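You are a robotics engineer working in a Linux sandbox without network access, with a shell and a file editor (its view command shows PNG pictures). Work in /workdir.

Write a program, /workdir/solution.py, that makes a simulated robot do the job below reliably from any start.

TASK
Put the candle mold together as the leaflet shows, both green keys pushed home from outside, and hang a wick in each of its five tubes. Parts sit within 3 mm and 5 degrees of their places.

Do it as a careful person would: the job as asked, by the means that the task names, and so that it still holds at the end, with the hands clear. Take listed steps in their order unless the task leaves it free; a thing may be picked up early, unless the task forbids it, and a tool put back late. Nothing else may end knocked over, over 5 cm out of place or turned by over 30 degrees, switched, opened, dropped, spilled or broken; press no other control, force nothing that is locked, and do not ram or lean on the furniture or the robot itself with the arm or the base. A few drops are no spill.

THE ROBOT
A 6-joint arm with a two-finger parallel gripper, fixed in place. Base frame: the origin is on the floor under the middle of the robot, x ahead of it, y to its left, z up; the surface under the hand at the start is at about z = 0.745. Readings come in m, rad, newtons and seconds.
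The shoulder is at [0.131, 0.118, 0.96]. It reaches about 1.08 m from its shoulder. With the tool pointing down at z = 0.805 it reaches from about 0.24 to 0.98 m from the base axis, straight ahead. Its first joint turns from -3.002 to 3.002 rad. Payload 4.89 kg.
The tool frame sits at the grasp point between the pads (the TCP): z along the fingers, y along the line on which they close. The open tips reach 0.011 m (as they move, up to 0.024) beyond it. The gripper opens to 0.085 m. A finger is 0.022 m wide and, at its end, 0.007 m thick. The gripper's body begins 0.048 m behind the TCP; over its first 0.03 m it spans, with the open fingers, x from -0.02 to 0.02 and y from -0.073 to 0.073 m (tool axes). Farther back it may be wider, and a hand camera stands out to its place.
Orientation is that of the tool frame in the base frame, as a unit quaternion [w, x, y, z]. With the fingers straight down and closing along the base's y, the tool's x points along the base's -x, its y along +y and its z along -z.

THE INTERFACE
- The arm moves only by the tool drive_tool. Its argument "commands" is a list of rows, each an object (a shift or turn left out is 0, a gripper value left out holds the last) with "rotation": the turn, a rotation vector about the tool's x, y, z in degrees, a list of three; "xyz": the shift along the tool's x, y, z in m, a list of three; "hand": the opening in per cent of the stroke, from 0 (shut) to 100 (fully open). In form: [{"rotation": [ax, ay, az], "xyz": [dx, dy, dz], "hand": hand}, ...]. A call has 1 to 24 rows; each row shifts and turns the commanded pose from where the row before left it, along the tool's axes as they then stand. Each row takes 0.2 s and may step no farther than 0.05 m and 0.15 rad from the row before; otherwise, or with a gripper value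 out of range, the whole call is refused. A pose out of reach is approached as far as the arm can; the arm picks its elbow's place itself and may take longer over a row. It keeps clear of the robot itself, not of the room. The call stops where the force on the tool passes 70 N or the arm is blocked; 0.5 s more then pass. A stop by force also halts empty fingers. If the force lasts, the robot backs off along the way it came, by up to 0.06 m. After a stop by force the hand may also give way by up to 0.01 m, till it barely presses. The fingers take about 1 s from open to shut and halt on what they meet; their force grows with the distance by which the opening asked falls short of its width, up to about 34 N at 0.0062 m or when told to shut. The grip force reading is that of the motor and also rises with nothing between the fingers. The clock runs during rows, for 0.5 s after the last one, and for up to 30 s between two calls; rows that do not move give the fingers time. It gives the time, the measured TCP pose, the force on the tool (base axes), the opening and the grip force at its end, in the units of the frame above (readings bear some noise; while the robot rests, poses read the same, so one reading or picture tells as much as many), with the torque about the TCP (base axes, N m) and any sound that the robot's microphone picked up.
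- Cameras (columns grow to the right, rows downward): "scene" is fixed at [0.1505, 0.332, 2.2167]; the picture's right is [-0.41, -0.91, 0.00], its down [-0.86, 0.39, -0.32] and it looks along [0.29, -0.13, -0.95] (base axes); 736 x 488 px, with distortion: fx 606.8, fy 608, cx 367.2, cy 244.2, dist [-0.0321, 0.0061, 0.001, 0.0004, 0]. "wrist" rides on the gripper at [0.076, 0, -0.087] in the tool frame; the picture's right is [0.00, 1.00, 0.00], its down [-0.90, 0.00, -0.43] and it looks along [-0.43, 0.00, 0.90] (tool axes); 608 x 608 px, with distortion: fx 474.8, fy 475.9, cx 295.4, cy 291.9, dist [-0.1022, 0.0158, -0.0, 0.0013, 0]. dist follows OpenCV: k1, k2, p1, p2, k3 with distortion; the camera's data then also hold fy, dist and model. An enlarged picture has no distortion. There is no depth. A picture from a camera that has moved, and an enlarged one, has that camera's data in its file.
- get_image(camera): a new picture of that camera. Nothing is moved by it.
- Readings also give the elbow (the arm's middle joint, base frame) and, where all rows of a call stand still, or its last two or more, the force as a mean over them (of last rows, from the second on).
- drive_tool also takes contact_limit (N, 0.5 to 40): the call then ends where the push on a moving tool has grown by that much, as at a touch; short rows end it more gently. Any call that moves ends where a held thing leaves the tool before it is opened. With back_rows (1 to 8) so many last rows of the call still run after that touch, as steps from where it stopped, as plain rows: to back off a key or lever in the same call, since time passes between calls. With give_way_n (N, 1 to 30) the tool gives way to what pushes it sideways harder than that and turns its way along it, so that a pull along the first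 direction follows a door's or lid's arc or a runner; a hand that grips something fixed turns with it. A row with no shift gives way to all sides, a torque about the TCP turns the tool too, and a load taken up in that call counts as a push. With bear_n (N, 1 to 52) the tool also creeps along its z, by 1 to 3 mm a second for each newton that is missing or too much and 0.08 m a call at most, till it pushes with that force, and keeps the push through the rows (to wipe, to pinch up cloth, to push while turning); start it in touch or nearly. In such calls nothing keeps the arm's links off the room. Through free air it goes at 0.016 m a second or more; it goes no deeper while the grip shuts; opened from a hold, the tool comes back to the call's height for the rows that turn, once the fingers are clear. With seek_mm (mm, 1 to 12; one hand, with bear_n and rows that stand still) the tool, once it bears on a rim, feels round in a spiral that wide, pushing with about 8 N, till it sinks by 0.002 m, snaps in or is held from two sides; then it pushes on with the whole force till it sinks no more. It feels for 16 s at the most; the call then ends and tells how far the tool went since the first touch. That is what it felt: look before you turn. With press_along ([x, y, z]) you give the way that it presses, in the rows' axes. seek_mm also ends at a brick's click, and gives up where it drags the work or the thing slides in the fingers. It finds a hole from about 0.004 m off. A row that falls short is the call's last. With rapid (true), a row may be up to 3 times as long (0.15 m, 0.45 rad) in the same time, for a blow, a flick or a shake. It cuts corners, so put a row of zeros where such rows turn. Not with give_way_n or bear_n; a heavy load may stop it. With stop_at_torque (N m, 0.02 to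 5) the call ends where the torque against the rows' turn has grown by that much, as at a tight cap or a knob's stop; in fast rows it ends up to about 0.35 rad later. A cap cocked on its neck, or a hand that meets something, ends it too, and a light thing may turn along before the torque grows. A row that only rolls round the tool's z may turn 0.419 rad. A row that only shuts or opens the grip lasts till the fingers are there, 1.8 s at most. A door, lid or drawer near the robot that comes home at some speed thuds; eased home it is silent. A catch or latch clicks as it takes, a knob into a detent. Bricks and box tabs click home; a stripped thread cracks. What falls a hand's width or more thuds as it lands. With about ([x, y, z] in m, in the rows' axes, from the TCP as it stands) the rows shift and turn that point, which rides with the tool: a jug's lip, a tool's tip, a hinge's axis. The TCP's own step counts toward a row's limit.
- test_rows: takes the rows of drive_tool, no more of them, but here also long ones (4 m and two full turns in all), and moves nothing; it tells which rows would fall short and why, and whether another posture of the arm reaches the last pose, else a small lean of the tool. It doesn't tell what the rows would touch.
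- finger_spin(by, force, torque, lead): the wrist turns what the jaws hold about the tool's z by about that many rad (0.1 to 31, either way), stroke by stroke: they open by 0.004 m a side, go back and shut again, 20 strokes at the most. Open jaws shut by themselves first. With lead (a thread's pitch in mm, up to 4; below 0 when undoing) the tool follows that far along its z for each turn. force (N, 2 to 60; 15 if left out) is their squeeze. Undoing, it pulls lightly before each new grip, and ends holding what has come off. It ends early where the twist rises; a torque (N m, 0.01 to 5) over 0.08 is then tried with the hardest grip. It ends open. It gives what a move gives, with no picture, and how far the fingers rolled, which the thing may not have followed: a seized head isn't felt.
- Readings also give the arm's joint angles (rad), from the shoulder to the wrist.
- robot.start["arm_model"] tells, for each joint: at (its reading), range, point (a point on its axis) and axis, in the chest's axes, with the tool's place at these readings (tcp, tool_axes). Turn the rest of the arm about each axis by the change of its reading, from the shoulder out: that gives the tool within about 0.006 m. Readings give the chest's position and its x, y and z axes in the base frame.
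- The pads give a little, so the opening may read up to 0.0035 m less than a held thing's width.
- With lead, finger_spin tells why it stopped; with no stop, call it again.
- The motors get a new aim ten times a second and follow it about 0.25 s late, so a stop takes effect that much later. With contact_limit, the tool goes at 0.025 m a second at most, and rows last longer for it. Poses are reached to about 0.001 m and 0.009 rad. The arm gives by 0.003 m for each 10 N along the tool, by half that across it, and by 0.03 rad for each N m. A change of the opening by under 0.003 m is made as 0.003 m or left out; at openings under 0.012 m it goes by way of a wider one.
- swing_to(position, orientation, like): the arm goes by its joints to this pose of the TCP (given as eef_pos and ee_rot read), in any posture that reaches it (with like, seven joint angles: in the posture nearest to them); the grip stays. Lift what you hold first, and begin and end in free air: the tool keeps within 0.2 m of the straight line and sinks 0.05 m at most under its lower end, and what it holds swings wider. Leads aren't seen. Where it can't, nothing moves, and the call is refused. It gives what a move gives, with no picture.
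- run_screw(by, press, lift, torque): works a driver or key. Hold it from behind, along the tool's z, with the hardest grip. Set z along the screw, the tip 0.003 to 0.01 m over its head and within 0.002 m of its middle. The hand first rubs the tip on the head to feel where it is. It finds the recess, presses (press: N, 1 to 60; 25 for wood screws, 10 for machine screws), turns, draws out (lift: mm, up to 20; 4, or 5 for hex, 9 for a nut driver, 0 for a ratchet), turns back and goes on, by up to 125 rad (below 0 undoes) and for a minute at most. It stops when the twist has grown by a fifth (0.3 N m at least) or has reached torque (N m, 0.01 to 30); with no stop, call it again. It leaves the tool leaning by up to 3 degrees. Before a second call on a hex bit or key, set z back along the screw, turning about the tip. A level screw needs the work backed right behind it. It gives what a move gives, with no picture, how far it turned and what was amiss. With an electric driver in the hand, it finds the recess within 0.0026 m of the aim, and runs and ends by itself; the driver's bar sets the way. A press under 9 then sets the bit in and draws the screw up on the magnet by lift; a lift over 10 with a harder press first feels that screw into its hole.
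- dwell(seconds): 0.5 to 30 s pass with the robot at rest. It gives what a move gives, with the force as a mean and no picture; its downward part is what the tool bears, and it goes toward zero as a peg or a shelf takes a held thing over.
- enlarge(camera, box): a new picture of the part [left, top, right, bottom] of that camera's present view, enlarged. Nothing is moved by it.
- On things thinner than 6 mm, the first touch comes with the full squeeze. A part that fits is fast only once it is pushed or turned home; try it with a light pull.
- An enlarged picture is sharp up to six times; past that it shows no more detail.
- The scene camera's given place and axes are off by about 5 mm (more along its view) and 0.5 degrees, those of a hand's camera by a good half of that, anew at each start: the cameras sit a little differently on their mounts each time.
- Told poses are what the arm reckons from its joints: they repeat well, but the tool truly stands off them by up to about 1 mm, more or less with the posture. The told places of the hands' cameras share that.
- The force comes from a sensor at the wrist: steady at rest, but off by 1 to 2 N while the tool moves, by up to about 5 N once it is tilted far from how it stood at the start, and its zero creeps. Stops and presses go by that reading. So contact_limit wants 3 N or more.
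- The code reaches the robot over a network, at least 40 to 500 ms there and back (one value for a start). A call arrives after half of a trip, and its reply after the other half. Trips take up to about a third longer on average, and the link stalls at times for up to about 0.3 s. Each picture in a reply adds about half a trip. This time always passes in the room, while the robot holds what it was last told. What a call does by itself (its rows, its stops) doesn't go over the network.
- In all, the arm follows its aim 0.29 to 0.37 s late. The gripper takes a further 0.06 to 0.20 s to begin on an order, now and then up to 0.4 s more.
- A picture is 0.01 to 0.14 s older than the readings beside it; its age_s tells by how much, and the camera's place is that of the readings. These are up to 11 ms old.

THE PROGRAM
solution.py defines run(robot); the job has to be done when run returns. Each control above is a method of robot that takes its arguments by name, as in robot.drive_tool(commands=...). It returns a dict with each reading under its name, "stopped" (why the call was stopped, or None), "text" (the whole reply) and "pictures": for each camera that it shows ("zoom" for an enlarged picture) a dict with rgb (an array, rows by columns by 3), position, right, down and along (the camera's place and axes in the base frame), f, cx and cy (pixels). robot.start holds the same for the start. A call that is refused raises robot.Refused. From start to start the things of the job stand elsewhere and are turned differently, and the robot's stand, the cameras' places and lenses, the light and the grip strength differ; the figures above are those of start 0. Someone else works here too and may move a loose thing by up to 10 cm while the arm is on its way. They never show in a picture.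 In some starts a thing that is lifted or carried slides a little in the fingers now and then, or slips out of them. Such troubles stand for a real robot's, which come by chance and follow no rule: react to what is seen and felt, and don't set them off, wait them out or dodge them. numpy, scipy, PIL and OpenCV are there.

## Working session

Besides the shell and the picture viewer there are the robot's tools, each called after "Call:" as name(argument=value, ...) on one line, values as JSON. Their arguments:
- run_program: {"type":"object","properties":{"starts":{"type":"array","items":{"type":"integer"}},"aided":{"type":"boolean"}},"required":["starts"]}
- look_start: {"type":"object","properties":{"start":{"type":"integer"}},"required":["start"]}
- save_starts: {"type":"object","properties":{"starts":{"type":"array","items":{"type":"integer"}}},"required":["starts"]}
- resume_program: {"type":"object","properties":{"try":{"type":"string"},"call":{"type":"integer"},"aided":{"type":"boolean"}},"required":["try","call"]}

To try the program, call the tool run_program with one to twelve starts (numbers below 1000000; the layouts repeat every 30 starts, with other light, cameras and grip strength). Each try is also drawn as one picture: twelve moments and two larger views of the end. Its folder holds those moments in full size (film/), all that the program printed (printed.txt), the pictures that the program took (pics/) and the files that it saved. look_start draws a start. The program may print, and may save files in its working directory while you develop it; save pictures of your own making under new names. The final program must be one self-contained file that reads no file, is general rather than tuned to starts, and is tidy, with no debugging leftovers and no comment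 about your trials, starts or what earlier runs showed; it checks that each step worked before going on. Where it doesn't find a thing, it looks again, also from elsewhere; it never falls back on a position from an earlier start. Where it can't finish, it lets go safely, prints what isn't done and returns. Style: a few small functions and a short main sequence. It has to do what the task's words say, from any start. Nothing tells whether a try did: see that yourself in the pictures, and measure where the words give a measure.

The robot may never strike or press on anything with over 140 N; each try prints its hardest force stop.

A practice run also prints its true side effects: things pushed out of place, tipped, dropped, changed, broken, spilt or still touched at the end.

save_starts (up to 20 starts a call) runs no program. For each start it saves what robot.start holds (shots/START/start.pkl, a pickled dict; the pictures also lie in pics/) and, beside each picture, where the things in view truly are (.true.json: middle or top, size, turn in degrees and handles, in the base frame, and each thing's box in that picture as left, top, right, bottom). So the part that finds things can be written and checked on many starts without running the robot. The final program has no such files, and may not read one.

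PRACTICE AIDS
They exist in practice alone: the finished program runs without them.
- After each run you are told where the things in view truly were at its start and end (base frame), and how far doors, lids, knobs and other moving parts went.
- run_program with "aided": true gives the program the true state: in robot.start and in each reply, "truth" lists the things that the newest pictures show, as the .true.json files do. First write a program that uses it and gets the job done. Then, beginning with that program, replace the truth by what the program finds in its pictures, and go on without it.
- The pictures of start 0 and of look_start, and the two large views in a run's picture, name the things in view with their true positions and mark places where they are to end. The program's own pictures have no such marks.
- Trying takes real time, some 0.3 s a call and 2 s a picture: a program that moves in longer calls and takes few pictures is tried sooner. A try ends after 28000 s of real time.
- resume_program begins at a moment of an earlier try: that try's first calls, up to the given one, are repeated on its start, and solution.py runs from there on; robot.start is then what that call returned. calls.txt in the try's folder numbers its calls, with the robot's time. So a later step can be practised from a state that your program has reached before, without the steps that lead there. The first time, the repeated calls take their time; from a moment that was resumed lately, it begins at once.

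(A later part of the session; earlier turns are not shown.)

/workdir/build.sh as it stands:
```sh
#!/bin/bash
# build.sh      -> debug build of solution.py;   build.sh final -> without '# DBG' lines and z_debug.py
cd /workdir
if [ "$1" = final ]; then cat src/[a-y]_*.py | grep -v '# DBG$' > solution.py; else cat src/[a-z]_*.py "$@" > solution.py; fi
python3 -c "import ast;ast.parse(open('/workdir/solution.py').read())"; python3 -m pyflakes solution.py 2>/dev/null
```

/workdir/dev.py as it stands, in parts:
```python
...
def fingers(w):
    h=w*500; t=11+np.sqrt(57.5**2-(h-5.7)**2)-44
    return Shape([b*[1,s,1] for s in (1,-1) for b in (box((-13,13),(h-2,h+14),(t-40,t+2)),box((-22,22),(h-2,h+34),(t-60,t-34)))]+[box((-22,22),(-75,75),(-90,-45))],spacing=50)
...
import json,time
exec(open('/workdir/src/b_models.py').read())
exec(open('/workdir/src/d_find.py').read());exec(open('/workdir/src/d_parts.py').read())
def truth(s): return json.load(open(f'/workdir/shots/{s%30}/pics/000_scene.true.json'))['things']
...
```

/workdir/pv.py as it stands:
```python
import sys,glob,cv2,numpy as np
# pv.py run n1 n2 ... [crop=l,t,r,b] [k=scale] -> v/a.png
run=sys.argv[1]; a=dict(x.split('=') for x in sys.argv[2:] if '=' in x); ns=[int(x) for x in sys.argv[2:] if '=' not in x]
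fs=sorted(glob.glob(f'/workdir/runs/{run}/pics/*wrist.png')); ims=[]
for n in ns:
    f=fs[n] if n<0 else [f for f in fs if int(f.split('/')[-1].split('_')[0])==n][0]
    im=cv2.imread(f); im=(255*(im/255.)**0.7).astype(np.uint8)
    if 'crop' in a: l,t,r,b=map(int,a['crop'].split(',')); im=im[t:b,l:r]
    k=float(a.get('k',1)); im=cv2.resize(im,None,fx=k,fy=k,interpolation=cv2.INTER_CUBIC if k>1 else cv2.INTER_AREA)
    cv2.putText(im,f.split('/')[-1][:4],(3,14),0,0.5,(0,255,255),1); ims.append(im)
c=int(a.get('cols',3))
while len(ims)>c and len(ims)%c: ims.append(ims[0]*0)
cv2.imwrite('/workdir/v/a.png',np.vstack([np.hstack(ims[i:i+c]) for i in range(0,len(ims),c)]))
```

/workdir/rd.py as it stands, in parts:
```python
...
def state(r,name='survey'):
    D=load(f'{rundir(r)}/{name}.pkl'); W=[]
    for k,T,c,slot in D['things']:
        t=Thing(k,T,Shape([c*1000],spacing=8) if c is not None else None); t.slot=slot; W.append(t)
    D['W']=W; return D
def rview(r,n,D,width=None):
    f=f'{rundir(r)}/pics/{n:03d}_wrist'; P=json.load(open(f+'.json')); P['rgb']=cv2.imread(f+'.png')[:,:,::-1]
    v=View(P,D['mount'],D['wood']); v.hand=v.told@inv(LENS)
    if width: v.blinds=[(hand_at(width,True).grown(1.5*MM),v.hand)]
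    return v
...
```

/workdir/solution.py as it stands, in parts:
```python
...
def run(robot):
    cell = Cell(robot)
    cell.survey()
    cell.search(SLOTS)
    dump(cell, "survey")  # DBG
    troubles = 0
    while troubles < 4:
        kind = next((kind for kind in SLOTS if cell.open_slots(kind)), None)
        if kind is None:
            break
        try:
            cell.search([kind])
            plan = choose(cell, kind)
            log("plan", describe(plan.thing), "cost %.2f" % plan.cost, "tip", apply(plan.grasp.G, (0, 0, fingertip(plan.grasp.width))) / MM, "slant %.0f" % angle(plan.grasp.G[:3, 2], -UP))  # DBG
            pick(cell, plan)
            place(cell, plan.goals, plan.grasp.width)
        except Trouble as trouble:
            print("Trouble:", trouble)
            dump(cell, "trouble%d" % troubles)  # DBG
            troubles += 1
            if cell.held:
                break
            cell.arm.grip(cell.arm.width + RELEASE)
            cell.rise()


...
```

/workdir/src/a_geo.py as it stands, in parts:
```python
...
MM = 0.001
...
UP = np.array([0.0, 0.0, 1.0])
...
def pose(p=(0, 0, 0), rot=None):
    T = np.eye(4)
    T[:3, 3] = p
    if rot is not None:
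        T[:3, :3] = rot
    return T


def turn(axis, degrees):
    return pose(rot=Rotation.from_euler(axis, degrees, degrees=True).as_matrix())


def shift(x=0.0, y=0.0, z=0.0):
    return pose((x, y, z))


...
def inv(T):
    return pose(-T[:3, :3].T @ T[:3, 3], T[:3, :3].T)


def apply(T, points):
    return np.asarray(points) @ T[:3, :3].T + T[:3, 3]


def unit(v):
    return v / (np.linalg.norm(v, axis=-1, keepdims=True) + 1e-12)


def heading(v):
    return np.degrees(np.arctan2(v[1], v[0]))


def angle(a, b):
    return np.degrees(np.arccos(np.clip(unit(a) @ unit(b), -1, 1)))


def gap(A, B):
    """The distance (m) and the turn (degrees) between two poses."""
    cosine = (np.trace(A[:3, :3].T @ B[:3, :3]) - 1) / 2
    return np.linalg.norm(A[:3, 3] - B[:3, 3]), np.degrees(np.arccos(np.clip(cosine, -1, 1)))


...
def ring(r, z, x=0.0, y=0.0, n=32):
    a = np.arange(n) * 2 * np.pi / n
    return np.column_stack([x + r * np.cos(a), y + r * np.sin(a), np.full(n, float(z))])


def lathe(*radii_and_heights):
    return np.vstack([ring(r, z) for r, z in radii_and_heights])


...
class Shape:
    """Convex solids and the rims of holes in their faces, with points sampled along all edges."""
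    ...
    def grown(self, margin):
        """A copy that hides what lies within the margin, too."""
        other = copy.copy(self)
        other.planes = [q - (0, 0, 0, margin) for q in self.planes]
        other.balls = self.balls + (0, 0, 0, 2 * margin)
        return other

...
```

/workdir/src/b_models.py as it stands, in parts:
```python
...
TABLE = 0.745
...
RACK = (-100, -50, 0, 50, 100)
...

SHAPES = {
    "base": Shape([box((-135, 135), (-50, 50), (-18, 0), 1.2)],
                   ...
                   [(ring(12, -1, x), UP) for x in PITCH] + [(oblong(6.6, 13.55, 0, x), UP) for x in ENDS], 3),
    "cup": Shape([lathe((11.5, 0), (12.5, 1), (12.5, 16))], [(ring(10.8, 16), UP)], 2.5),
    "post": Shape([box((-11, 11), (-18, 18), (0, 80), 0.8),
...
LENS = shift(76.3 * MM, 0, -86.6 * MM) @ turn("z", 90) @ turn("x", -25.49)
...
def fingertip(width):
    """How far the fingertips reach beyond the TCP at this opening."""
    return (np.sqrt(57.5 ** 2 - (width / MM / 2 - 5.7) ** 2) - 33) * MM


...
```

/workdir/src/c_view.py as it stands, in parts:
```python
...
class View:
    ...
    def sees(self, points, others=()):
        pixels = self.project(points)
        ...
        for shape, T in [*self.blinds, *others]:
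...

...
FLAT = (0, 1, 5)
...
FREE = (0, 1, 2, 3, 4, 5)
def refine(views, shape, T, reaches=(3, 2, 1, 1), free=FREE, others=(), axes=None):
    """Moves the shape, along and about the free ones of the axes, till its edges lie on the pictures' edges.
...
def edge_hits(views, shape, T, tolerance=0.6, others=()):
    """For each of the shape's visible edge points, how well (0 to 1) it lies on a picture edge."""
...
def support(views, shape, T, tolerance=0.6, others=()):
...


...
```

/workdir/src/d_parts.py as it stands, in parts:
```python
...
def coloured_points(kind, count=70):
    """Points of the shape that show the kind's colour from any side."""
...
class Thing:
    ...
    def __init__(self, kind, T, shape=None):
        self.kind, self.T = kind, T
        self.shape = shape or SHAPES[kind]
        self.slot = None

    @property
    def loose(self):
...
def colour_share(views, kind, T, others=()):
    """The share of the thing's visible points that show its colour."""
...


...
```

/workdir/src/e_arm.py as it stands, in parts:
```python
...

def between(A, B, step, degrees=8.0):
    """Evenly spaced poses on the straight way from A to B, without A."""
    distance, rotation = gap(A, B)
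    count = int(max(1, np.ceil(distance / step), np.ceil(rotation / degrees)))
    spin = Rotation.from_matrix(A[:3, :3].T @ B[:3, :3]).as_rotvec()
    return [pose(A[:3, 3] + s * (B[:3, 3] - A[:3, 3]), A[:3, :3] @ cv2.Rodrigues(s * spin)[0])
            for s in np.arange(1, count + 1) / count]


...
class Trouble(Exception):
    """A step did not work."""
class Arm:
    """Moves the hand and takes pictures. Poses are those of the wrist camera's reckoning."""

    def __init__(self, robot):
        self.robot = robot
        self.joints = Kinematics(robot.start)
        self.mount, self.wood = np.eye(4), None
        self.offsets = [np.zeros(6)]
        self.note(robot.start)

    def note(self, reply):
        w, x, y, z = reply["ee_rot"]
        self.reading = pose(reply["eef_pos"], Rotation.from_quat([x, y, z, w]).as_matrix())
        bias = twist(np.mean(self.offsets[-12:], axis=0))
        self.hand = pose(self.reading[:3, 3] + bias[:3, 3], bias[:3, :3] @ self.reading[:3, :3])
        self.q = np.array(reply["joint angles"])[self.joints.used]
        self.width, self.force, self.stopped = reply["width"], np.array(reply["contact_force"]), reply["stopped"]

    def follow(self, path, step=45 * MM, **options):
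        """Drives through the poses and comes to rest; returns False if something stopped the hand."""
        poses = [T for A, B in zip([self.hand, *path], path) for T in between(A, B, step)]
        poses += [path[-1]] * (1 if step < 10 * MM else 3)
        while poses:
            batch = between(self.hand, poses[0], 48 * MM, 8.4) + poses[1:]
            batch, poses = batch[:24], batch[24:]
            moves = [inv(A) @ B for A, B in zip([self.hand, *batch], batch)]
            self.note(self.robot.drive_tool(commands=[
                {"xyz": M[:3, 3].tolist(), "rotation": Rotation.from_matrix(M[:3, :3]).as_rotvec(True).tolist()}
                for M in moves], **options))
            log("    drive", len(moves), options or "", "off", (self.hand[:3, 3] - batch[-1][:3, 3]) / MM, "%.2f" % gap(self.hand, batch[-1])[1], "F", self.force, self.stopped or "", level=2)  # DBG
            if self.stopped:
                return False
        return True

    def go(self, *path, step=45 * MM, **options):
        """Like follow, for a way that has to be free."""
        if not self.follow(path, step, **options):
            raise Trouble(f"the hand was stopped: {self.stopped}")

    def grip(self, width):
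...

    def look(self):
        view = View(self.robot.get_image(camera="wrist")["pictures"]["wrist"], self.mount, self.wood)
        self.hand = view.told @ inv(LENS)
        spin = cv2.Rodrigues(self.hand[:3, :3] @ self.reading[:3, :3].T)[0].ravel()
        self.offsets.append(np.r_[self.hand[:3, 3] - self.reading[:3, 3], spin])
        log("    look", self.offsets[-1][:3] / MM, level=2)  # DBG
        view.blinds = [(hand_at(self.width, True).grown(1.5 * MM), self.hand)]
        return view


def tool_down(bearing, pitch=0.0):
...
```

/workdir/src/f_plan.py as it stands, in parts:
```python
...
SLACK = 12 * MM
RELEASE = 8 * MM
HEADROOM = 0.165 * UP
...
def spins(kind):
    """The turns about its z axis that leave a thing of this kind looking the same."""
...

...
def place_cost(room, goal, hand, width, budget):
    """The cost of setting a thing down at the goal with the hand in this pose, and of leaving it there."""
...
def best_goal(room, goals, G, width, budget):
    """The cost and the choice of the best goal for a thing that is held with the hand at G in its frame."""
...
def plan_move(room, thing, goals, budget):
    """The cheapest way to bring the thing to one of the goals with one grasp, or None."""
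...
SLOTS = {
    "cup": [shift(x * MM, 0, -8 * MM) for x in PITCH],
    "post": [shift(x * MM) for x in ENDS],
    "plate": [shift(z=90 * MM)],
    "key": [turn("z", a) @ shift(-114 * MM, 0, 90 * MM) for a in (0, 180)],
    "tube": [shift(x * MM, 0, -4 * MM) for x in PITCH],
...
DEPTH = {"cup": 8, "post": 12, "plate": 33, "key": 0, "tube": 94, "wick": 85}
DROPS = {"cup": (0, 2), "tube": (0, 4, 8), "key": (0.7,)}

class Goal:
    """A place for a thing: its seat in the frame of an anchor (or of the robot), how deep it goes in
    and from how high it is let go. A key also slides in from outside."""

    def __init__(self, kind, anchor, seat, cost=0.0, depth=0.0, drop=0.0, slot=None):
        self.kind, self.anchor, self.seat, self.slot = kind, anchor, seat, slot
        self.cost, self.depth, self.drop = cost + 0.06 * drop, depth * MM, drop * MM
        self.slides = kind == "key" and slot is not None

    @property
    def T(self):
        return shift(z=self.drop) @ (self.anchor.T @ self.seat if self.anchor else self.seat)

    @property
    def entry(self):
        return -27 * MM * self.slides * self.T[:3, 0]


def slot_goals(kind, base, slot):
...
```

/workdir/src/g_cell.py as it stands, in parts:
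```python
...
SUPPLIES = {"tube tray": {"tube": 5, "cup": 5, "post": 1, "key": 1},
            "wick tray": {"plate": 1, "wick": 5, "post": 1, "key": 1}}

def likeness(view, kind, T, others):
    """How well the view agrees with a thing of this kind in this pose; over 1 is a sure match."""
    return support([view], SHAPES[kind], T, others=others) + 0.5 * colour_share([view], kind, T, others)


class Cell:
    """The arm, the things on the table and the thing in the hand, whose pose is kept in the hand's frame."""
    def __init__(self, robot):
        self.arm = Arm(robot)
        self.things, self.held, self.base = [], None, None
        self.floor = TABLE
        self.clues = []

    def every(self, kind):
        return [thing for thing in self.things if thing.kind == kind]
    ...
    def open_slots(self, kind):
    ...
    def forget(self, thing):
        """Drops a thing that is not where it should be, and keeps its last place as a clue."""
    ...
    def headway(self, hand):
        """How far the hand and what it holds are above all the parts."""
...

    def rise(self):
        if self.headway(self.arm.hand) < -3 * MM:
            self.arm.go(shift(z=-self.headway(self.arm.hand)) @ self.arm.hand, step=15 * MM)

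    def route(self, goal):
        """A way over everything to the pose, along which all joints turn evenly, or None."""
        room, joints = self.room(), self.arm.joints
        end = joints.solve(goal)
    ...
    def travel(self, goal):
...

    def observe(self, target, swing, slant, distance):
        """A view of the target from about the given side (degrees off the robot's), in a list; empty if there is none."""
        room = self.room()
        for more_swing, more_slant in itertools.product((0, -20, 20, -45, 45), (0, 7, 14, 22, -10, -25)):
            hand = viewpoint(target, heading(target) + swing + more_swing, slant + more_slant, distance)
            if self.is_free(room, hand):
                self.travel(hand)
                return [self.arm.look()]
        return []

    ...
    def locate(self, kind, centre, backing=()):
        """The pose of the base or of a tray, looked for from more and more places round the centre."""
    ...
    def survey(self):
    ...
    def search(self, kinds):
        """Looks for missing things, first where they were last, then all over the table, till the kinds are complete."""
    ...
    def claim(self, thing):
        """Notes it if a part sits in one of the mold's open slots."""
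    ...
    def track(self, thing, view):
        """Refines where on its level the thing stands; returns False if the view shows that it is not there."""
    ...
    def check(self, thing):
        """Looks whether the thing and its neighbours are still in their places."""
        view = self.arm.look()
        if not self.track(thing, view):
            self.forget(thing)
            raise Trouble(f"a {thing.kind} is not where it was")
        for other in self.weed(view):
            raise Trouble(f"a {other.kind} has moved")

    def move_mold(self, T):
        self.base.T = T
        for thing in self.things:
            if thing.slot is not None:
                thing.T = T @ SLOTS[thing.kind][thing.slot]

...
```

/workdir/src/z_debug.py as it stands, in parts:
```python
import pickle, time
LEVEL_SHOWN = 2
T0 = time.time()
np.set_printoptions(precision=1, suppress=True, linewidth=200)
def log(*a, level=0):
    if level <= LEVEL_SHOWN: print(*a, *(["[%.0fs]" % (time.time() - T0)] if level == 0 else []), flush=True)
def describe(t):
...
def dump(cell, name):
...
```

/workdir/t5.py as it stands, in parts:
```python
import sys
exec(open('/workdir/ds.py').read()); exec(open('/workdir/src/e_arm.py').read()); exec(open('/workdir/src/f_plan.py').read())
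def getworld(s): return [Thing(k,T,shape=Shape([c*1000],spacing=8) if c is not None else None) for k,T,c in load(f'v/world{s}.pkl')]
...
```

Call:
run_program(starts=[5])

```text
start 5: the program ran to its end; ended at 57 s after 40 calls; force stops 0; side effects: none; picture: runs/010_start5/film.png
truly, at the start (base frame, m): soapstone mold base middle [0.448, 0.589, 0.754], turned 53.0 degrees; rubber tip cup middle [0.078, 0.722, 0.753], turned -34.0 degrees; tin candle tube middle [0.154, 0.908, 0.81], turned -94.0 degrees; waxed wick middle [0.678, 0.521, 0.82], turned 40.0 degrees; rubber tip cup middle [0.13, 0.776, 0.765], turned 146.0 degrees; tin candle tube middle [0.215, 0.867, 0.81], turned -105.0 degrees; waxed wick middle [0.71, 0.483, 0.82], turned 40.0 degrees; rubber tip cup middle [0.138, 0.715, 0.753], turned -141.0 degrees; tin candle tube middle [0.227, 0.691, 0.81], turned 12.0 degrees; waxed wick middle [0.743, 0.445, 0.82], turned 40.0 degrees; rubber tip cup middle [0.229, 0.776, 0.765], turned -5.0 degrees; tin candle tube middle [0.262, 0.839, 0.81], turned -133.0 degrees; waxed wick middle [0.775, 0.407, 0.82], turned 40.0 degrees; rubber tip cup middle [0.297, 0.779, 0.765], turned 134.0 degrees; tin candle tube middle [0.354, 0.806, 0.814], turned -45.0 degrees; waxed wick middle [0.807, 0.368, 0.82], turned 40.0 degrees
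truly, at the end (base frame, m): soapstone mold base middle [0.448, 0.589, 0.754], turned 53.0 degrees; tin candle tube middle [0.154, 0.908, 0.81], turned -94.0 degrees; waxed wick middle [0.678, 0.521, 0.82], turned 40.0 degrees; tin candle tube middle [0.215, 0.867, 0.81], turned -105.0 degrees; waxed wick middle [0.71, 0.483, 0.82], turned 40.0 degrees; tin candle tube middle [0.227, 0.691, 0.81], turned 12.0 degrees; waxed wick middle [0.743, 0.445, 0.82], turned 40.0 degrees; rubber tip cup middle [0.229, 0.776, 0.765], turned -5.0 degrees; tin candle tube middle [0.262, 0.839, 0.81], turned -133.0 degrees; waxed wick middle [0.775, 0.407, 0.82], turned 40.0 degrees; rubber tip cup middle [0.297, 0.779, 0.765], turned 134.0 degrees; tin candle tube middle [0.354, 0.806, 0.814], turned -45.0 degrees; waxed wick middle [0.807, 0.368, 0.82], turned 40.0 degrees; walnut post middle [0.113, 0.82, 0.825], turned -45.0 degrees; green wooden key middle [0.144, 0.665, 0.755], turned 52.0 degrees; walnut post middle [0.672, 0.28, 0.825], turned -50.0 degrees
move [-0.03  0.34  0.38] [0.18 0.11 0.05] | dwell [-0.03  0.34  0.38] [0.18 0.11 0.05] | zero [-0.03  0.34  0.38] [0.18 0.11 0.05] | tiny [0.46 0.29 0.45] [0.18 0.11 0.05] | 
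move [-0.06  0.42  0.12] [ 0.3  -0.05  0.14] | dwell [-0.06  0.42  0.12] [ 0.3  -0.05  0.14] | zero [-0.06  0.42  0.12] [ 0.3  -0.05  0.14] | tiny [0.43 0.35 0.18] [ 0.3  -0.05  0.14] | 
move [0.06 0.49 0.41] [-0.01 -0.1   0.25] | dwell [0.06 0.49 0.41] [-0.01 -0.1   0.25] | zero [0.06 0.49 0.41] [-0.01 -0.1   0.25] | tiny [0.55 0.45 0.48] [-0.01 -0.1   0.25] | 
move [ 0.59  0.61 -0.58] [-0.07  0.15  0.13] | dwell [ 0.59  0.61 -0.58] [-0.07  0.15  0.13] | zero [ 0.59  0.61 -0.58] [-0.07  0.15  0.13] | tiny [ 0.18  0.39 -0.26] [-0.07  0.15  0.13] | 
move [-0.33  0.17 -0.09] [ 0.15  0.18 -0.4 ] | dwell [-0.33  0.07 -0.09] [ 0.15  0.18 -0.4 ] | zero [-0.33  0.07 -0.19] [ 0.15  0.18 -0.4 ] | tiny [ 0.15  0.2  -0.15] [ 0.15  0.18 -0.4 ] | 
move [ 0.18 -0.13 -0.04] [0.13 0.01 0.17] | dwell [ 0.18 -0.13 -0.04] [0.13 0.01 0.17] | zero [ 0.18 -0.13 -0.04] [0.13 0.01 0.17] | tiny [ 0.67 -0.01 -0.01] [0.13 0.01 0.17] | 
move [ 0.06  0.89 -0.09] [0.13 0.01 0.17] | dwell [ 0.06  0.89 -0.09] [0.13 0.01 0.17] | zero [ 0.06  0.89 -0.09] [0.13 0.01 0.17] | tiny [ 0.55  1.01 -0.06] [0.13 0.01 0.17] | 
move [-0.15  0.21 -0.19] [0.13 0.01 0.17] | dwell [-0.15  0.21 -0.19] [0.13 0.01 0.17] | zero [-0.15  0.21 -0.19] [0.13 0.01 0.17] | tiny [ 0.34  0.33 -0.16] [0.13 0.01 0.17] | 
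move [ 0.03  0.63 -0.23] [0.13 0.01 0.17] | dwell [ 0.03  0.63 -0.23] [0.13 0.01 0.17] | zero [ 0.03  0.63 -0.23] [0.13 0.01 0.17] | tiny [ 0.52  0.74 -0.2 ] [0.13 0.01 0.17] | 
move [-0.08  0.04 -0.33] [0.13 0.01 0.17] | dwell [-0.08  0.04 -0.33] [0.13 0.01 0.17] | zero [-0.08  0.04 -0.33] [0.13 0.01 0.17] | tiny [ 0.41  0.16 -0.3 ] [0.13 0.01 0.17] |
```

```bash
cd /workdir
python3 - <<'E'
def sub(f,a,b):
    s=open(f).read(); assert a in s,(f,a); open(f,'w').write(s.replace(a,b,1))
f='src/e_arm.py'
s=open(f).read()
i=s.index('    def follow('); j=s.index('    def go(')
s=s[:i]+'''    def follow(self, path, step=45 * MM, **options):
        """Drives through the poses and comes to rest; returns False if something stopped the hand."""
        poses = [self.aim] + [T for A, B in zip([self.aim, *path], path) for T in between(A, B, step)]
        poses += [path[-1]] * (1 if step < 10 * MM else 3)
        for first in range(0, len(poses) - 1, 24):
            batch = poses[first:first + 25]
            moves = [inv(A) @ B for A, B in zip(batch, batch[1:])]
            self.note(self.robot.drive_tool(commands=[
                {"xyz": M[:3, 3].tolist(), "rotation": Rotation.from_matrix(M[:3, :3]).as_rotvec(True).tolist()}
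                for M in moves], **options))
            log("    drive", len(moves), options or "", "off", (self.hand[:3, 3] - batch[-1][:3, 3]) / MM, "%.2f" % gap(self.hand, batch[-1])[1], "F", self.force, (self.stopped or "")[:70 if self.stopped and "as much as" in self.stopped else 300], level=2)  # DBG
            if self.stopped:
                self.aim = self.hand
                return False
        pushed = np.linalg.norm(self.force) > 3
        self.aim = blend(path[-1], self.hand, 0 if pushed else 0.25 if gap(path[-1], self.hand)[0] < 1.3 * MM else 0.8)
        return True

'''+s[j:]
open(f,'w').write(s)
sub(f,'''        self.note(robot.start)
''','''        self.note(robot.start)
        self.aim = self.hand
''')
sub(f,'''    """Moves the hand and takes pictures. Poses are those of the wrist camera's reckoning."""''',
'''    """Moves the hand and takes pictures. `hand` is where it is and `aim` where it was last told to be,
    both by the wrist camera's reckoning."""''')
sub(f,'''def between(A, B, step, degrees=8.0):
    """Evenly spaced poses on the straight way from A to B, without A."""
    distance, rotation = gap(A, B)
    count = int(max(1, np.ceil(distance / step), np.ceil(rotation / degrees)))
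    spin = Rotation.from_matrix(A[:3, :3].T @ B[:3, :3]).as_rotvec()
    return [pose(A[:3, 3] + s * (B[:3, 3] - A[:3, 3]), A[:3, :3] @ cv2.Rodrigues(s * spin)[0])
            for s in np.arange(1, count + 1) / count]
''','''def blend(A, B, share):
    spin = Rotation.from_matrix(A[:3, :3].T @ B[:3, :3]).as_rotvec()
    return pose(A[:3, 3] + share * (B[:3, 3] - A[:3, 3]), A[:3, :3] @ cv2.Rodrigues(share * spin)[0])


def between(A, B, step):
    """Evenly spaced poses on the straight way from A to B, without A."""
    distance, rotation = gap(A, B)
    count = int(max(1, np.ceil(distance / step), np.ceil(rotation / 8)))
    return [blend(A, B, i / count) for i in range(1, count + 1)]
''')
sub(f,'''        log("    look", self.offsets[-1][:3] / MM, level=2)  # DBG
''','''        log("    look #%d" % CALLS[0], level=2)  # DBG
''')
sub(f,'''        self.width, self.force''','''        CALLS[0] += 1  # DBG
        self.width, self.force''')
sub(f,'''        self.hand = view.told @ inv(LENS)
''','''        self.hand = view.told @ inv(LENS)
        CALLS[0] += 1  # DBG
''')
sub('src/z_debug.py','T0 = ','CALLS = [0]\nT0 = ')
f='src/b_models.py'
sub(f,'''SHAPES = {''','''def cup(squash=1.0):
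    """A rubber cup; a grip narrows it along its y axis."""
    scale = (1, squash, 1)
    return Shape([lathe((11.5, 0), (12.5, 1), (12.5, 16)) * scale], [(ring(10.8, 16) * scale, UP)], 2)


SHAPES = {''')
sub(f,'''Shape([lathe((11.5, 0), (12.5, 1), (12.5, 16))], [(ring(10.8, 16), UP)], 2.5),''','cup(),')
f='src/g_cell.py'
s=open(f).read()
i=s.index('    def move_mold(')
s=s[:i]+'''    def shift_anchor(self, anchor, T):
        """Notes a new pose of a tray, or of the base with all that is built on it."""
        anchor.T = T
        for thing in self.things:
            if thing.slot is not None:
                thing.T = self.base.T @ SLOTS[thing.kind][thing.slot]

    def track_anchor(self, anchor, view):
        """Refines where a tray stands, or the mold by its topmost flat part; returns False if it is not there."""
        part = next((thing for thing in self.every("plate") if anchor is self.base and not thing.loose), anchor)
        others = self.others(part)
        T = refine([view], part.shape, part.T, (4, 3, 2, 1, 0.7), FLAT, others)
        hits = edge_hits([view], part.shape, T, others=others)
        log("  anchor", part.kind, (T[:3, 3] - part.T[:3, 3]) / MM, "%.2f deg" % gap(T, part.T)[1], len(hits), "%.2f" % (hits.sum() / (len(hits) + 1e-9)), level=1)  # DBG
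        if len(hits) > 60 and hits.mean() > 0.4:
            self.shift_anchor(anchor, T @ inv(part.T) @ anchor.T)
        return len(hits) <= 60 or hits.mean() > 0.4

    def find_again(self, anchor):
        T, view = self.locate(anchor.kind, anchor.middle)
        if anchor is self.base:
            T = min(T, T @ turn("z", 180), key=lambda T: gap(T, anchor.T)[1])
        self.shift_anchor(anchor, shift(z=anchor.T[2, 3] - T[2, 3]) @ T)
        self.track_anchor(anchor, view)

    def track_held(self, view):
        """Measures how the thing sits in the fingers; returns False if it is not there."""
        thing, hand = self.held, self.arm.hand
        shape = cup(min(1.0, self.arm.width / (24.2 * MM))) if thing.kind == "cup" else thing.shape
        free = FREE if thing.kind == "plate" else (0, 1, 2, 4)
        tips = shift(z=fingertip(self.arm.width) - 5 * MM)

        def attempt(x, z, pitch, reaches):
            start = hand @ shift(x * MM, 0, z * MM) @ tips @ turn("y", pitch) @ inv(tips) @ thing.T
            T = refine([view], shape, start, reaches, free, axes=hand[:3, :3])
            return support([view], shape, T, 0.4) + 0.5 * colour_share([view], thing.kind, T), inv(hand) @ T

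        fits = [attempt(x, 0, 0, (1.5, 1, 0.7, 0.5)) for x in (0, -1.5, 1.5)]
        if max(score for score, _ in fits) < SURE[thing.kind]:
            slides = itertools.product((0, -3, 3, -7, 7), (0, 4, 8), (0, -6, 6, -14, 14, -25, 25))
            fits += [attempt(*slide, (3, 2, 1, 0.7, 0.5)) for slide in slides]
        score, T = max(fits, key=lambda entry: entry[0] - 10 * gap(entry[1], thing.T)[0])
        log("  held", thing.kind, (apply(T, thing.shape.middle) - thing.middle) / MM, Rotation.from_matrix(T[:3, :3] @ thing.T[:3, :3].T).as_rotvec(True), "score %.2f" % score, len(fits), level=1)  # DBG
        if score > 0.6:
            thing.T = T
        view.blinds.append((shape.grown(1.5 * MM), hand @ thing.T))
        return score > 0.6

    def inspect(self):
        """Looks at the mold from both sides, and forgets the parts that are not in their places."""
        across = (heading(self.base.T[:3, 1]) - heading(self.base.middle) + 90) % 180 - 90
        views = [view for swing, slant in ((across, 32), (across + 60 * np.sign(-across), 12))
                 for view in self.observe(self.base.middle + 0.06 * UP, swing, slant, 0.33)]
        if not all([self.track_anchor(self.base, view) for view in views]):
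            self.find_again(self.base)
        for thing in [thing for thing in self.things if thing.slot is not None]:
            others, kind = self.others(thing), thing.looks
            scores = [likeness(view, kind, refine([view], SHAPES[kind], thing.T, (1.5, 1), (0, 1), others), others)
                      for view in views if view.sees(apply(thing.T, coloured_points(kind)), others).mean() > 0.3]
            log("  inspect", thing.kind, thing.slot, np.round(scores, 2).tolist(), level=1)  # DBG
            if scores and max(scores) < 0.5:
                self.forget(thing)
'''
open(f,'w').write(s)
sub(f,'''

def likeness(''','''SURE = {"cup": 1.15, "post": 1.1, "plate": 1.1, "key": 1.1, "tube": 0.8, "wick": 1.0}


def likeness(''')
sub(f,'''        self.clues = []

    def every''','''        self.clues, self.way_back = [], []

    def every''')
sub(f,'''    def rise(self):
        if self.headway(self.arm.hand) < -3 * MM:
            self.arm.go(shift(z=-self.headway(self.arm.hand)) @ self.arm.hand, step=15 * MM)
''','''    def rise(self):
        """Goes back the way it came, then up over all the parts."""
        while self.way_back:
            self.arm.go(self.way_back.pop(), step=10 * MM)
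        if self.headway(self.arm.aim) < -3 * MM:
            self.arm.go(shift(z=-self.headway(self.arm.aim)) @ self.arm.aim, step=15 * MM)
''')
sub(f,'''                return [self.arm.look()]
''','''                return [self.look()]
''')
sub(f,'''    def observe(self''','''    def look(self):
        """A new view; what the hand holds is measured in it."""
        view = self.arm.look()
        if self.held and not self.track_held(view):
            kind, self.held = self.held.kind, None
            self.clues.insert(0, self.arm.hand[:3, 3])
            raise Trouble(f"the {kind} is no longer in the fingers")
        return view

    def observe(self''')
sub(f,'''        view = self.arm.look()
        if not self.track(thing, view):''','''        view = self.look()
        if not self.track(thing, view):''')
E
cat > src/h_work.py <<'E'


# ---------------------------------------------------------------- picking and placing

def pick(cell, plan):
    """Takes the thing, lifts it over everything and checks that it is in the fingers."""
    arm, thing, (_, G, width) = cell.arm, plan.thing, plan.grasp
    thing.T = thing.T @ plan.spin
    *low, top = plan.way
    near = top - HEADROOM + 35 * MM * UP

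    def at(offset):
        return pose(offset) @ thing.T @ G

    arm.grip(width + SLACK)
    cell.travel(at(top))
    cell.check(thing)
    arm.go(at(near), step=20 * MM)
    cell.check(thing)
    for offset, before in zip([*low[::-1], np.zeros(3)], [top, *low[::-1]]):
        cell.way_back.append(at(before))
        if not arm.follow([at(offset)], 5 * MM, contact_limit=6):
            cell.forget(thing)
            raise Trouble(f"the fingers met something on their way to the {thing.kind}")
    reading = arm.grip(width - (3.5 if thing.kind == "cup" else 7) * MM)
    log("  gripped %.1f of %.1f" % (reading / MM, width / MM), level=1)  # DBG
    if not -5.5 * MM < reading - width < 2.5 * MM:
        cell.forget(thing)
        raise Trouble(f"the fingers did not close on the {thing.kind}")
    cell.things.remove(thing)
    cell.held, cell.width, thing.T = thing, width, inv(G)
    cell.rise()
    cell.look()


def push_home(cell, goal, nudge):
    """Feels the held thing into its seat; returns whether it got there."""
    arm = cell.arm
    seat = pose(nudge) @ goal.T @ inv(cell.held.T)
    back = unit(goal.entry) if goal.slides else UP
    arm.go(pose(goal.entry + (goal.depth + 4 * MM) * UP) @ seat, step=8 * MM)
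    cell.way_back = [pose(goal.entry) @ seat] * goal.slides
    free = not goal.slides or arm.follow(cell.way_back, 2 * MM, contact_limit=5)
    if free and (goal.slides or goal.depth > 20 * MM):
        free = arm.follow([pose(8 * MM * back) @ seat], 4 * MM, contact_limit=6)
    if free:
        beyond = 0 if goal.drop and not goal.slides else 2.5 * MM
        arm.follow([pose(-beyond * back) @ seat], 1.5 * MM, contact_limit=6)
    short = (arm.hand[:3, 3] - seat[:3, 3]) @ back
    log("  home: short by %.1f" % (short / MM), "F", arm.force, "stopped" if arm.stopped else "", level=1)  # DBG
    return short < 2.5 * MM


def sight(cell, goal):
    """Measures the held thing and the goal's anchor afresh; returns False if that had to be searched for."""
    view = cell.look()
    if goal.anchor is None or cell.track_anchor(goal.anchor, view):
        return True
    cell.find_again(goal.anchor)
    return False


def place(cell, goals):
    """Sets the held thing down at the best of the goals and checks that it stays there."""
    arm, thing = cell.arm, cell.held

    def over(height):
        return pose(goal.entry + height * UP) @ goal.T @ inv(thing.T)

    for nudge in np.array([(0, 0, 0), (0, 0, 0), (1.5, 0, 0), (-1.5, 0, 0), (0, 1.5, 0), (0, -1.5, 0)]) * MM:
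        grasp = thing.T
        _, goal = best_goal(cell.room(), goals, inv(grasp), cell.width, 6)
        if goal is None:
            raise Trouble(f"the {thing.kind} cannot be set down as it sits in the fingers")
        hover = goal.depth + (30 if goal.slides else 18) * MM
        if np.linalg.norm((arm.hand - over(0))[:2]) > 0.1 or gap(arm.hand, over(hover))[0] > 0.1:
            if thing.kind == "plate":
                aside = -0.15 * goal.T[:3, 1] * np.sign(goal.T[:3, 1] @ goal.T[:3, 3])
                cell.travel(pose(aside) @ over(HEADROOM[2]))
                if not sight(cell, goal):
                    continue
            cell.travel(over(HEADROOM[2]))
            if not sight(cell, goal):
                continue
        arm.go(*cell.way_back, over(hover), step=20 * MM)
        cell.way_back = []
        if not sight(cell, goal) or place_cost(cell.room(), goal, over(0) if not goal.slides else goal.T @ inv(thing.T), cell.width, 6) > 6:
            continue
        if push_home(cell, goal, nudge):
            return release(cell, goal)
    raise Trouble(f"the {thing.kind} does not go in")


def release(cell, goal):
    arm, thing = cell.arm, cell.held
    cell.held, cell.way_back, thing.T = None, [], shift(z=-goal.drop) @ goal.T
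    cell.things.append(thing)
    arm.grip(cell.width + RELEASE)
    arm.go(shift(z=45 * MM) @ arm.aim, step=10 * MM)
    cell.check(thing)
    log("  set down", describe(thing), (inv(cell.base.T) @ thing.T)[:3, 3] / MM)  # DBG
    cell.claim(thing)
    cell.rise()


# ---------------------------------------------------------------- choosing what to do next

def mold_goals(cell, kind):
    slots = cell.open_slots(kind)
    return [goal for slot in (slots if kind in ("post", "key") else slots[:1])
            for goal in slot_goals(kind, cell.base, slot)]


def rack_goals(cell, kind):
    """The empty holes of the rack for tubes or for wicks."""
    tray = cell.every(f"{kind} tray")[0]
    seats = [shift(0, y * MM, (4 if kind == "tube" else 98) * MM) for y in RACK]
    empty = [seat for seat in seats
             if all(np.linalg.norm((thing.middle - (tray.T @ seat)[:3, 3])[:2]) > 30 * MM for thing in cell.things if thing.loose)]
    return [Goal(kind, tray, seat @ spin, 0, DEPTH[kind], drop)
            for seat in empty for spin in spins(kind)[::2] for drop in DROPS.get(kind, (0,))]


def table_goals(cell, kind, upright):
    """Places on the barest part of the table, between the trays' fronts and the robot."""
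    left, right = (cell.every(tray)[0].T for tray in SUPPLIES)
    spots = np.vstack([np.linspace(apply(left, (x, 0.1, 0)), apply(right, (x, -0.1, 0)), 25)
                       for x in np.arange(-0.32, -0.1, 0.03)])
    room = np.min([thing.shape.distance(apply(inv(thing.T), spots)) for thing in cell.things], axis=0)
    merit = room.clip(None, 0.12) + np.linalg.norm(spots[:, :2], axis=1).clip(None, 0.48) * 0.3
    spot = spots[(merit - 0.02 * np.linalg.norm(spots - cell.base.middle, axis=1)).argmax()]
    goals = []
    for rest in [np.eye(4)] if upright else map(lambda turned: turn(*turned), LYING[kind]):
        corners = apply(rest, SHAPES[kind].corners)
        seat = pose(-corners.mean(0) * (1, 1, 0) + (cell.floor - corners[:, 2].min()) * UP) @ rest
        goals += [Goal(kind, None, shift(*spot[:2]) @ turn("z", yaw) @ seat) for yaw in range(0, 360, 30)]
    return goals


def parking(cell, kind):
    """Places where a thing of this kind is out of the way and easy to take again."""
    return rack_goals(cell, kind) if kind in ("tube", "wick") else table_goals(cell, kind, True)


def clear_round(cell, thing, goals):
    """A plan that takes away one of the thing's neighbours, best one that stands in the way."""
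    neighbours = sorted((other for other in cell.things if other.loose and other is not thing and not other.parked
                         and other.kind not in ("plate", "wick") and np.linalg.norm((other.middle - thing.middle)[:2]) < 0.12),
                        key=lambda other: np.linalg.norm((other.middle - thing.middle)[:2]) - other.shape.radius)[:4]
    for count in (1, 2):
        for group in itertools.combinations(neighbours, count):
            if plan_move(cell.room(thing, *group), thing, goals, 1.2):
                for other in group:
                    plan = plan_move(cell.room(other), other, parking(cell, other.kind), 1.8)
                    if plan:
                        return plan
    return None


def choose(cell, kind):
    """The plan for the next move that brings a thing of this kind nearer to the mold."""
    loose = sorted((thing for thing in cell.every(kind) if thing.loose), key=lambda thing: not thing.upright)
    home, stand, lie = mold_goals(cell, kind), parking(cell, kind), table_goals(cell, kind, False)

    def move(goals, budget):
        return lambda thing: plan_move(cell.room(thing), thing, goals, budget)

    def unless_parked(tactic):
        return lambda thing: None if thing.parked and thing.upright else tactic(thing)

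    tactics = [move(home, 0.5), move(home, 1.6 if kind in ("tube", "post", "plate") else 0.9),
               unless_parked(move(stand, 1.2)), lambda thing: clear_round(cell, thing, home + stand + lie),
               move(home, 3), unless_parked(move(stand, 3)), move(lie, 3)]
    for number, tactic in enumerate(tactics):
        for thing in loose:
            plan = tactic(thing)
            if plan:
                log("tactic", number)  # DBG
                return plan
    raise Trouble(f"no {kind} can be taken")


def recover(cell):
    """Ends with an empty hand over the table."""
    if cell.held:
        cell.rise()
        cell.look()
        place(cell, parking(cell, cell.held.kind) + table_goals(cell, cell.held.kind, False))
    else:
        cell.arm.grip(cell.arm.width + SLACK * (cell.arm.width < cell.width + 4 * MM))
        cell.rise()
E
cat > src/y_main.py <<'E'


def assemble(cell):
    """Builds the mold step by step, and goes back to a step whose parts are not in their places."""
    last, troubles, shaken = "cup", 0, False
    for _ in range(70):
        kind = next((kind for kind in SLOTS if cell.open_slots(kind)), None)
        try:
            if shaken:
                recover(cell)
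                cell.search(SLOTS)
                shaken = False
            elif kind != last:
                cell.inspect()
                last = kind
            elif kind is None:
                return
            else:
                cell.search([kind])
                plan = choose(cell, kind)
                log("plan", describe(plan.thing), "cost %.2f" % plan.cost, "tip", apply(plan.grasp.G, (0, 0, fingertip(plan.grasp.width))) / MM, "slant %.0f" % angle(plan.grasp.G[:3, 2], -UP), "way", len(plan.way))  # DBG
                pick(cell, plan)
                place(cell, plan.goals)
                plan.thing.parked = True
        except Trouble as trouble:
            print("Trouble:", trouble)
            dump(cell, "trouble%d" % troubles)  # DBG
            troubles, shaken = troubles + 1, True
            if troubles > 6:
                return


def run(robot):
    cell = Cell(robot)
    cell.survey()
    cell.search(SLOTS)
    dump(cell, "survey")  # DBG
    assemble(cell)
    dump(cell, "end")  # DBG
    print({kind: len(cell.open_slots(kind)) for kind in SLOTS})
E
python3 - <<'E'
def sub(f,a,b):
    s=open(f).read(); assert a in s,(f,a); open(f,'w').write(s.replace(a,b,1))
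sub('/workdir/src/d_parts.py','''        self.slot = None

''','''        self.slot, self.parked = None, False

''')
sub('/workdir/src/g_cell.py','''        self.floor = TABLE
''','''        self.floor, self.width = TABLE, 0.0
''')
sub('/workdir/src/f_plan.py','''

class Goal:''','''# The ways in which each kind may be laid on the table, as turns of the upright thing.
LYING = {"cup": [("y", 90), ("y", -90), ("y", 180)], "post": [("y", 90), ("y", -90), ("x", 90), ("x", -90)],
         "plate": [("x", 0)], "key": [("x", 90), ("x", -90), ("y", -90)], "tube": [("y", 88.5), ("y", -88.5)],
         "wick": [("x", 92), ("x", -92)]}


class Goal:''')
sub('/workdir/src/z_debug.py','LEVEL_SHOWN = 2','LEVEL_SHOWN = 2\nLOGF = open("log.txt", "w")')
sub('/workdir/src/z_debug.py','''    if level <= LEVEL_SHOWN: print(*a, *(["[%.0fs]" % (time.time() - T0)] if level == 0 else []), flush=True)''','''    print(*a, *(["[%.0fs #%d]" % (time.time() - T0, CALLS[0])] if level == 0 else []), flush=True, file=LOGF)''')
sub('/workdir/src/y_main.py','''            print("Trouble:", trouble)
''','''            print("Trouble:", trouble)
            log("TROUBLE", trouble)  # DBG
''')
E
./build.sh
```

```text
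(no output)
```

Call:
run_program(starts=[5])

```text
start 5: the program ran to its end; ended at 878 s after 406 calls; force stops 0; side effects: candle key is still touched; picture: runs/011_start5/film.png
truly, at the start (base frame, m): soapstone mold base middle [0.448, 0.589, 0.754], turned 53.0 degrees; rubber tip cup middle [0.078, 0.722, 0.753], turned -34.0 degrees; tin candle tube middle [0.154, 0.908, 0.81], turned -94.0 degrees; waxed wick middle [0.678, 0.521, 0.82], turned 40.0 degrees; rubber tip cup middle [0.13, 0.776, 0.765], turned 146.0 degrees; tin candle tube middle [0.215, 0.867, 0.81], turned -105.0 degrees; waxed wick middle [0.71, 0.483, 0.82], turned 40.0 degrees; rubber tip cup middle [0.138, 0.715, 0.753], turned -141.0 degrees; tin candle tube middle [0.227, 0.691, 0.81], turned 12.0 degrees; waxed wick middle [0.743, 0.445, 0.82], turned 40.0 degrees; rubber tip cup middle [0.229, 0.776, 0.765], turned -5.0 degrees; tin candle tube middle [0.262, 0.839, 0.81], turned -133.0 degrees; waxed wick middle [0.775, 0.407, 0.82], turned 40.0 degrees; rubber tip cup middle [0.297, 0.779, 0.765], turned 134.0 degrees; tin candle tube middle [0.354, 0.806, 0.814], turned -45.0 degrees; waxed wick middle [0.807, 0.368, 0.82], turned 40.0 degrees
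truly, at the end (base frame, m): soapstone mold base middle [0.448, 0.589, 0.754], turned 53.0 degrees; rubber tip cup middle [0.404, 0.532, 0.763], turned -56.0 degrees; tin candle tube middle [0.154, 0.908, 0.81], turned -94.0 degrees; waxed wick middle [0.678, 0.521, 0.82], turned 40.0 degrees; rubber tip cup middle [0.448, 0.589, 0.763], turned 85.0 degrees; tin candle tube middle [0.215, 0.867, 0.81], turned -105.0 degrees; waxed wick middle [0.71, 0.483, 0.82], turned 40.0 degrees; rubber tip cup middle [0.426, 0.561, 0.763], turned -128.0 degrees; tin candle tube middle [0.227, 0.691, 0.81], turned 12.0 degrees; waxed wick middle [0.743, 0.445, 0.82], turned 40.0 degrees; rubber tip cup middle [0.469, 0.617, 0.763], turned -19.0 degrees; tin candle tube middle [0.262, 0.839, 0.81], turned -133.0 degrees; waxed wick middle [0.775, 0.407, 0.82], turned 40.0 degrees; rubber tip cup middle [0.491, 0.646, 0.763], turned -40.0 degrees; tin candle tube middle [0.354, 0.806, 0.814], turned -45.0 degrees; waxed wick middle [0.807, 0.368, 0.82], turned 40.0 degrees
Trouble: the hand was stopped: stopped in row 4: the held thing left the tool; the commanded pose is now the measured one
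Trouble: the cup is no longer in the fingers
Trouble: the key does not go in
Trouble: the key does not go in
Trouble: a key is not where it was
Trouble: the key cannot be set down as it sits in the fingers
Trouble: the key cannot be set down as it sits in the fingers
{'cup': 0, 'post': 0, 'plate': 0, 'key': 2, 'tube': 5, 'wick': 5}
```

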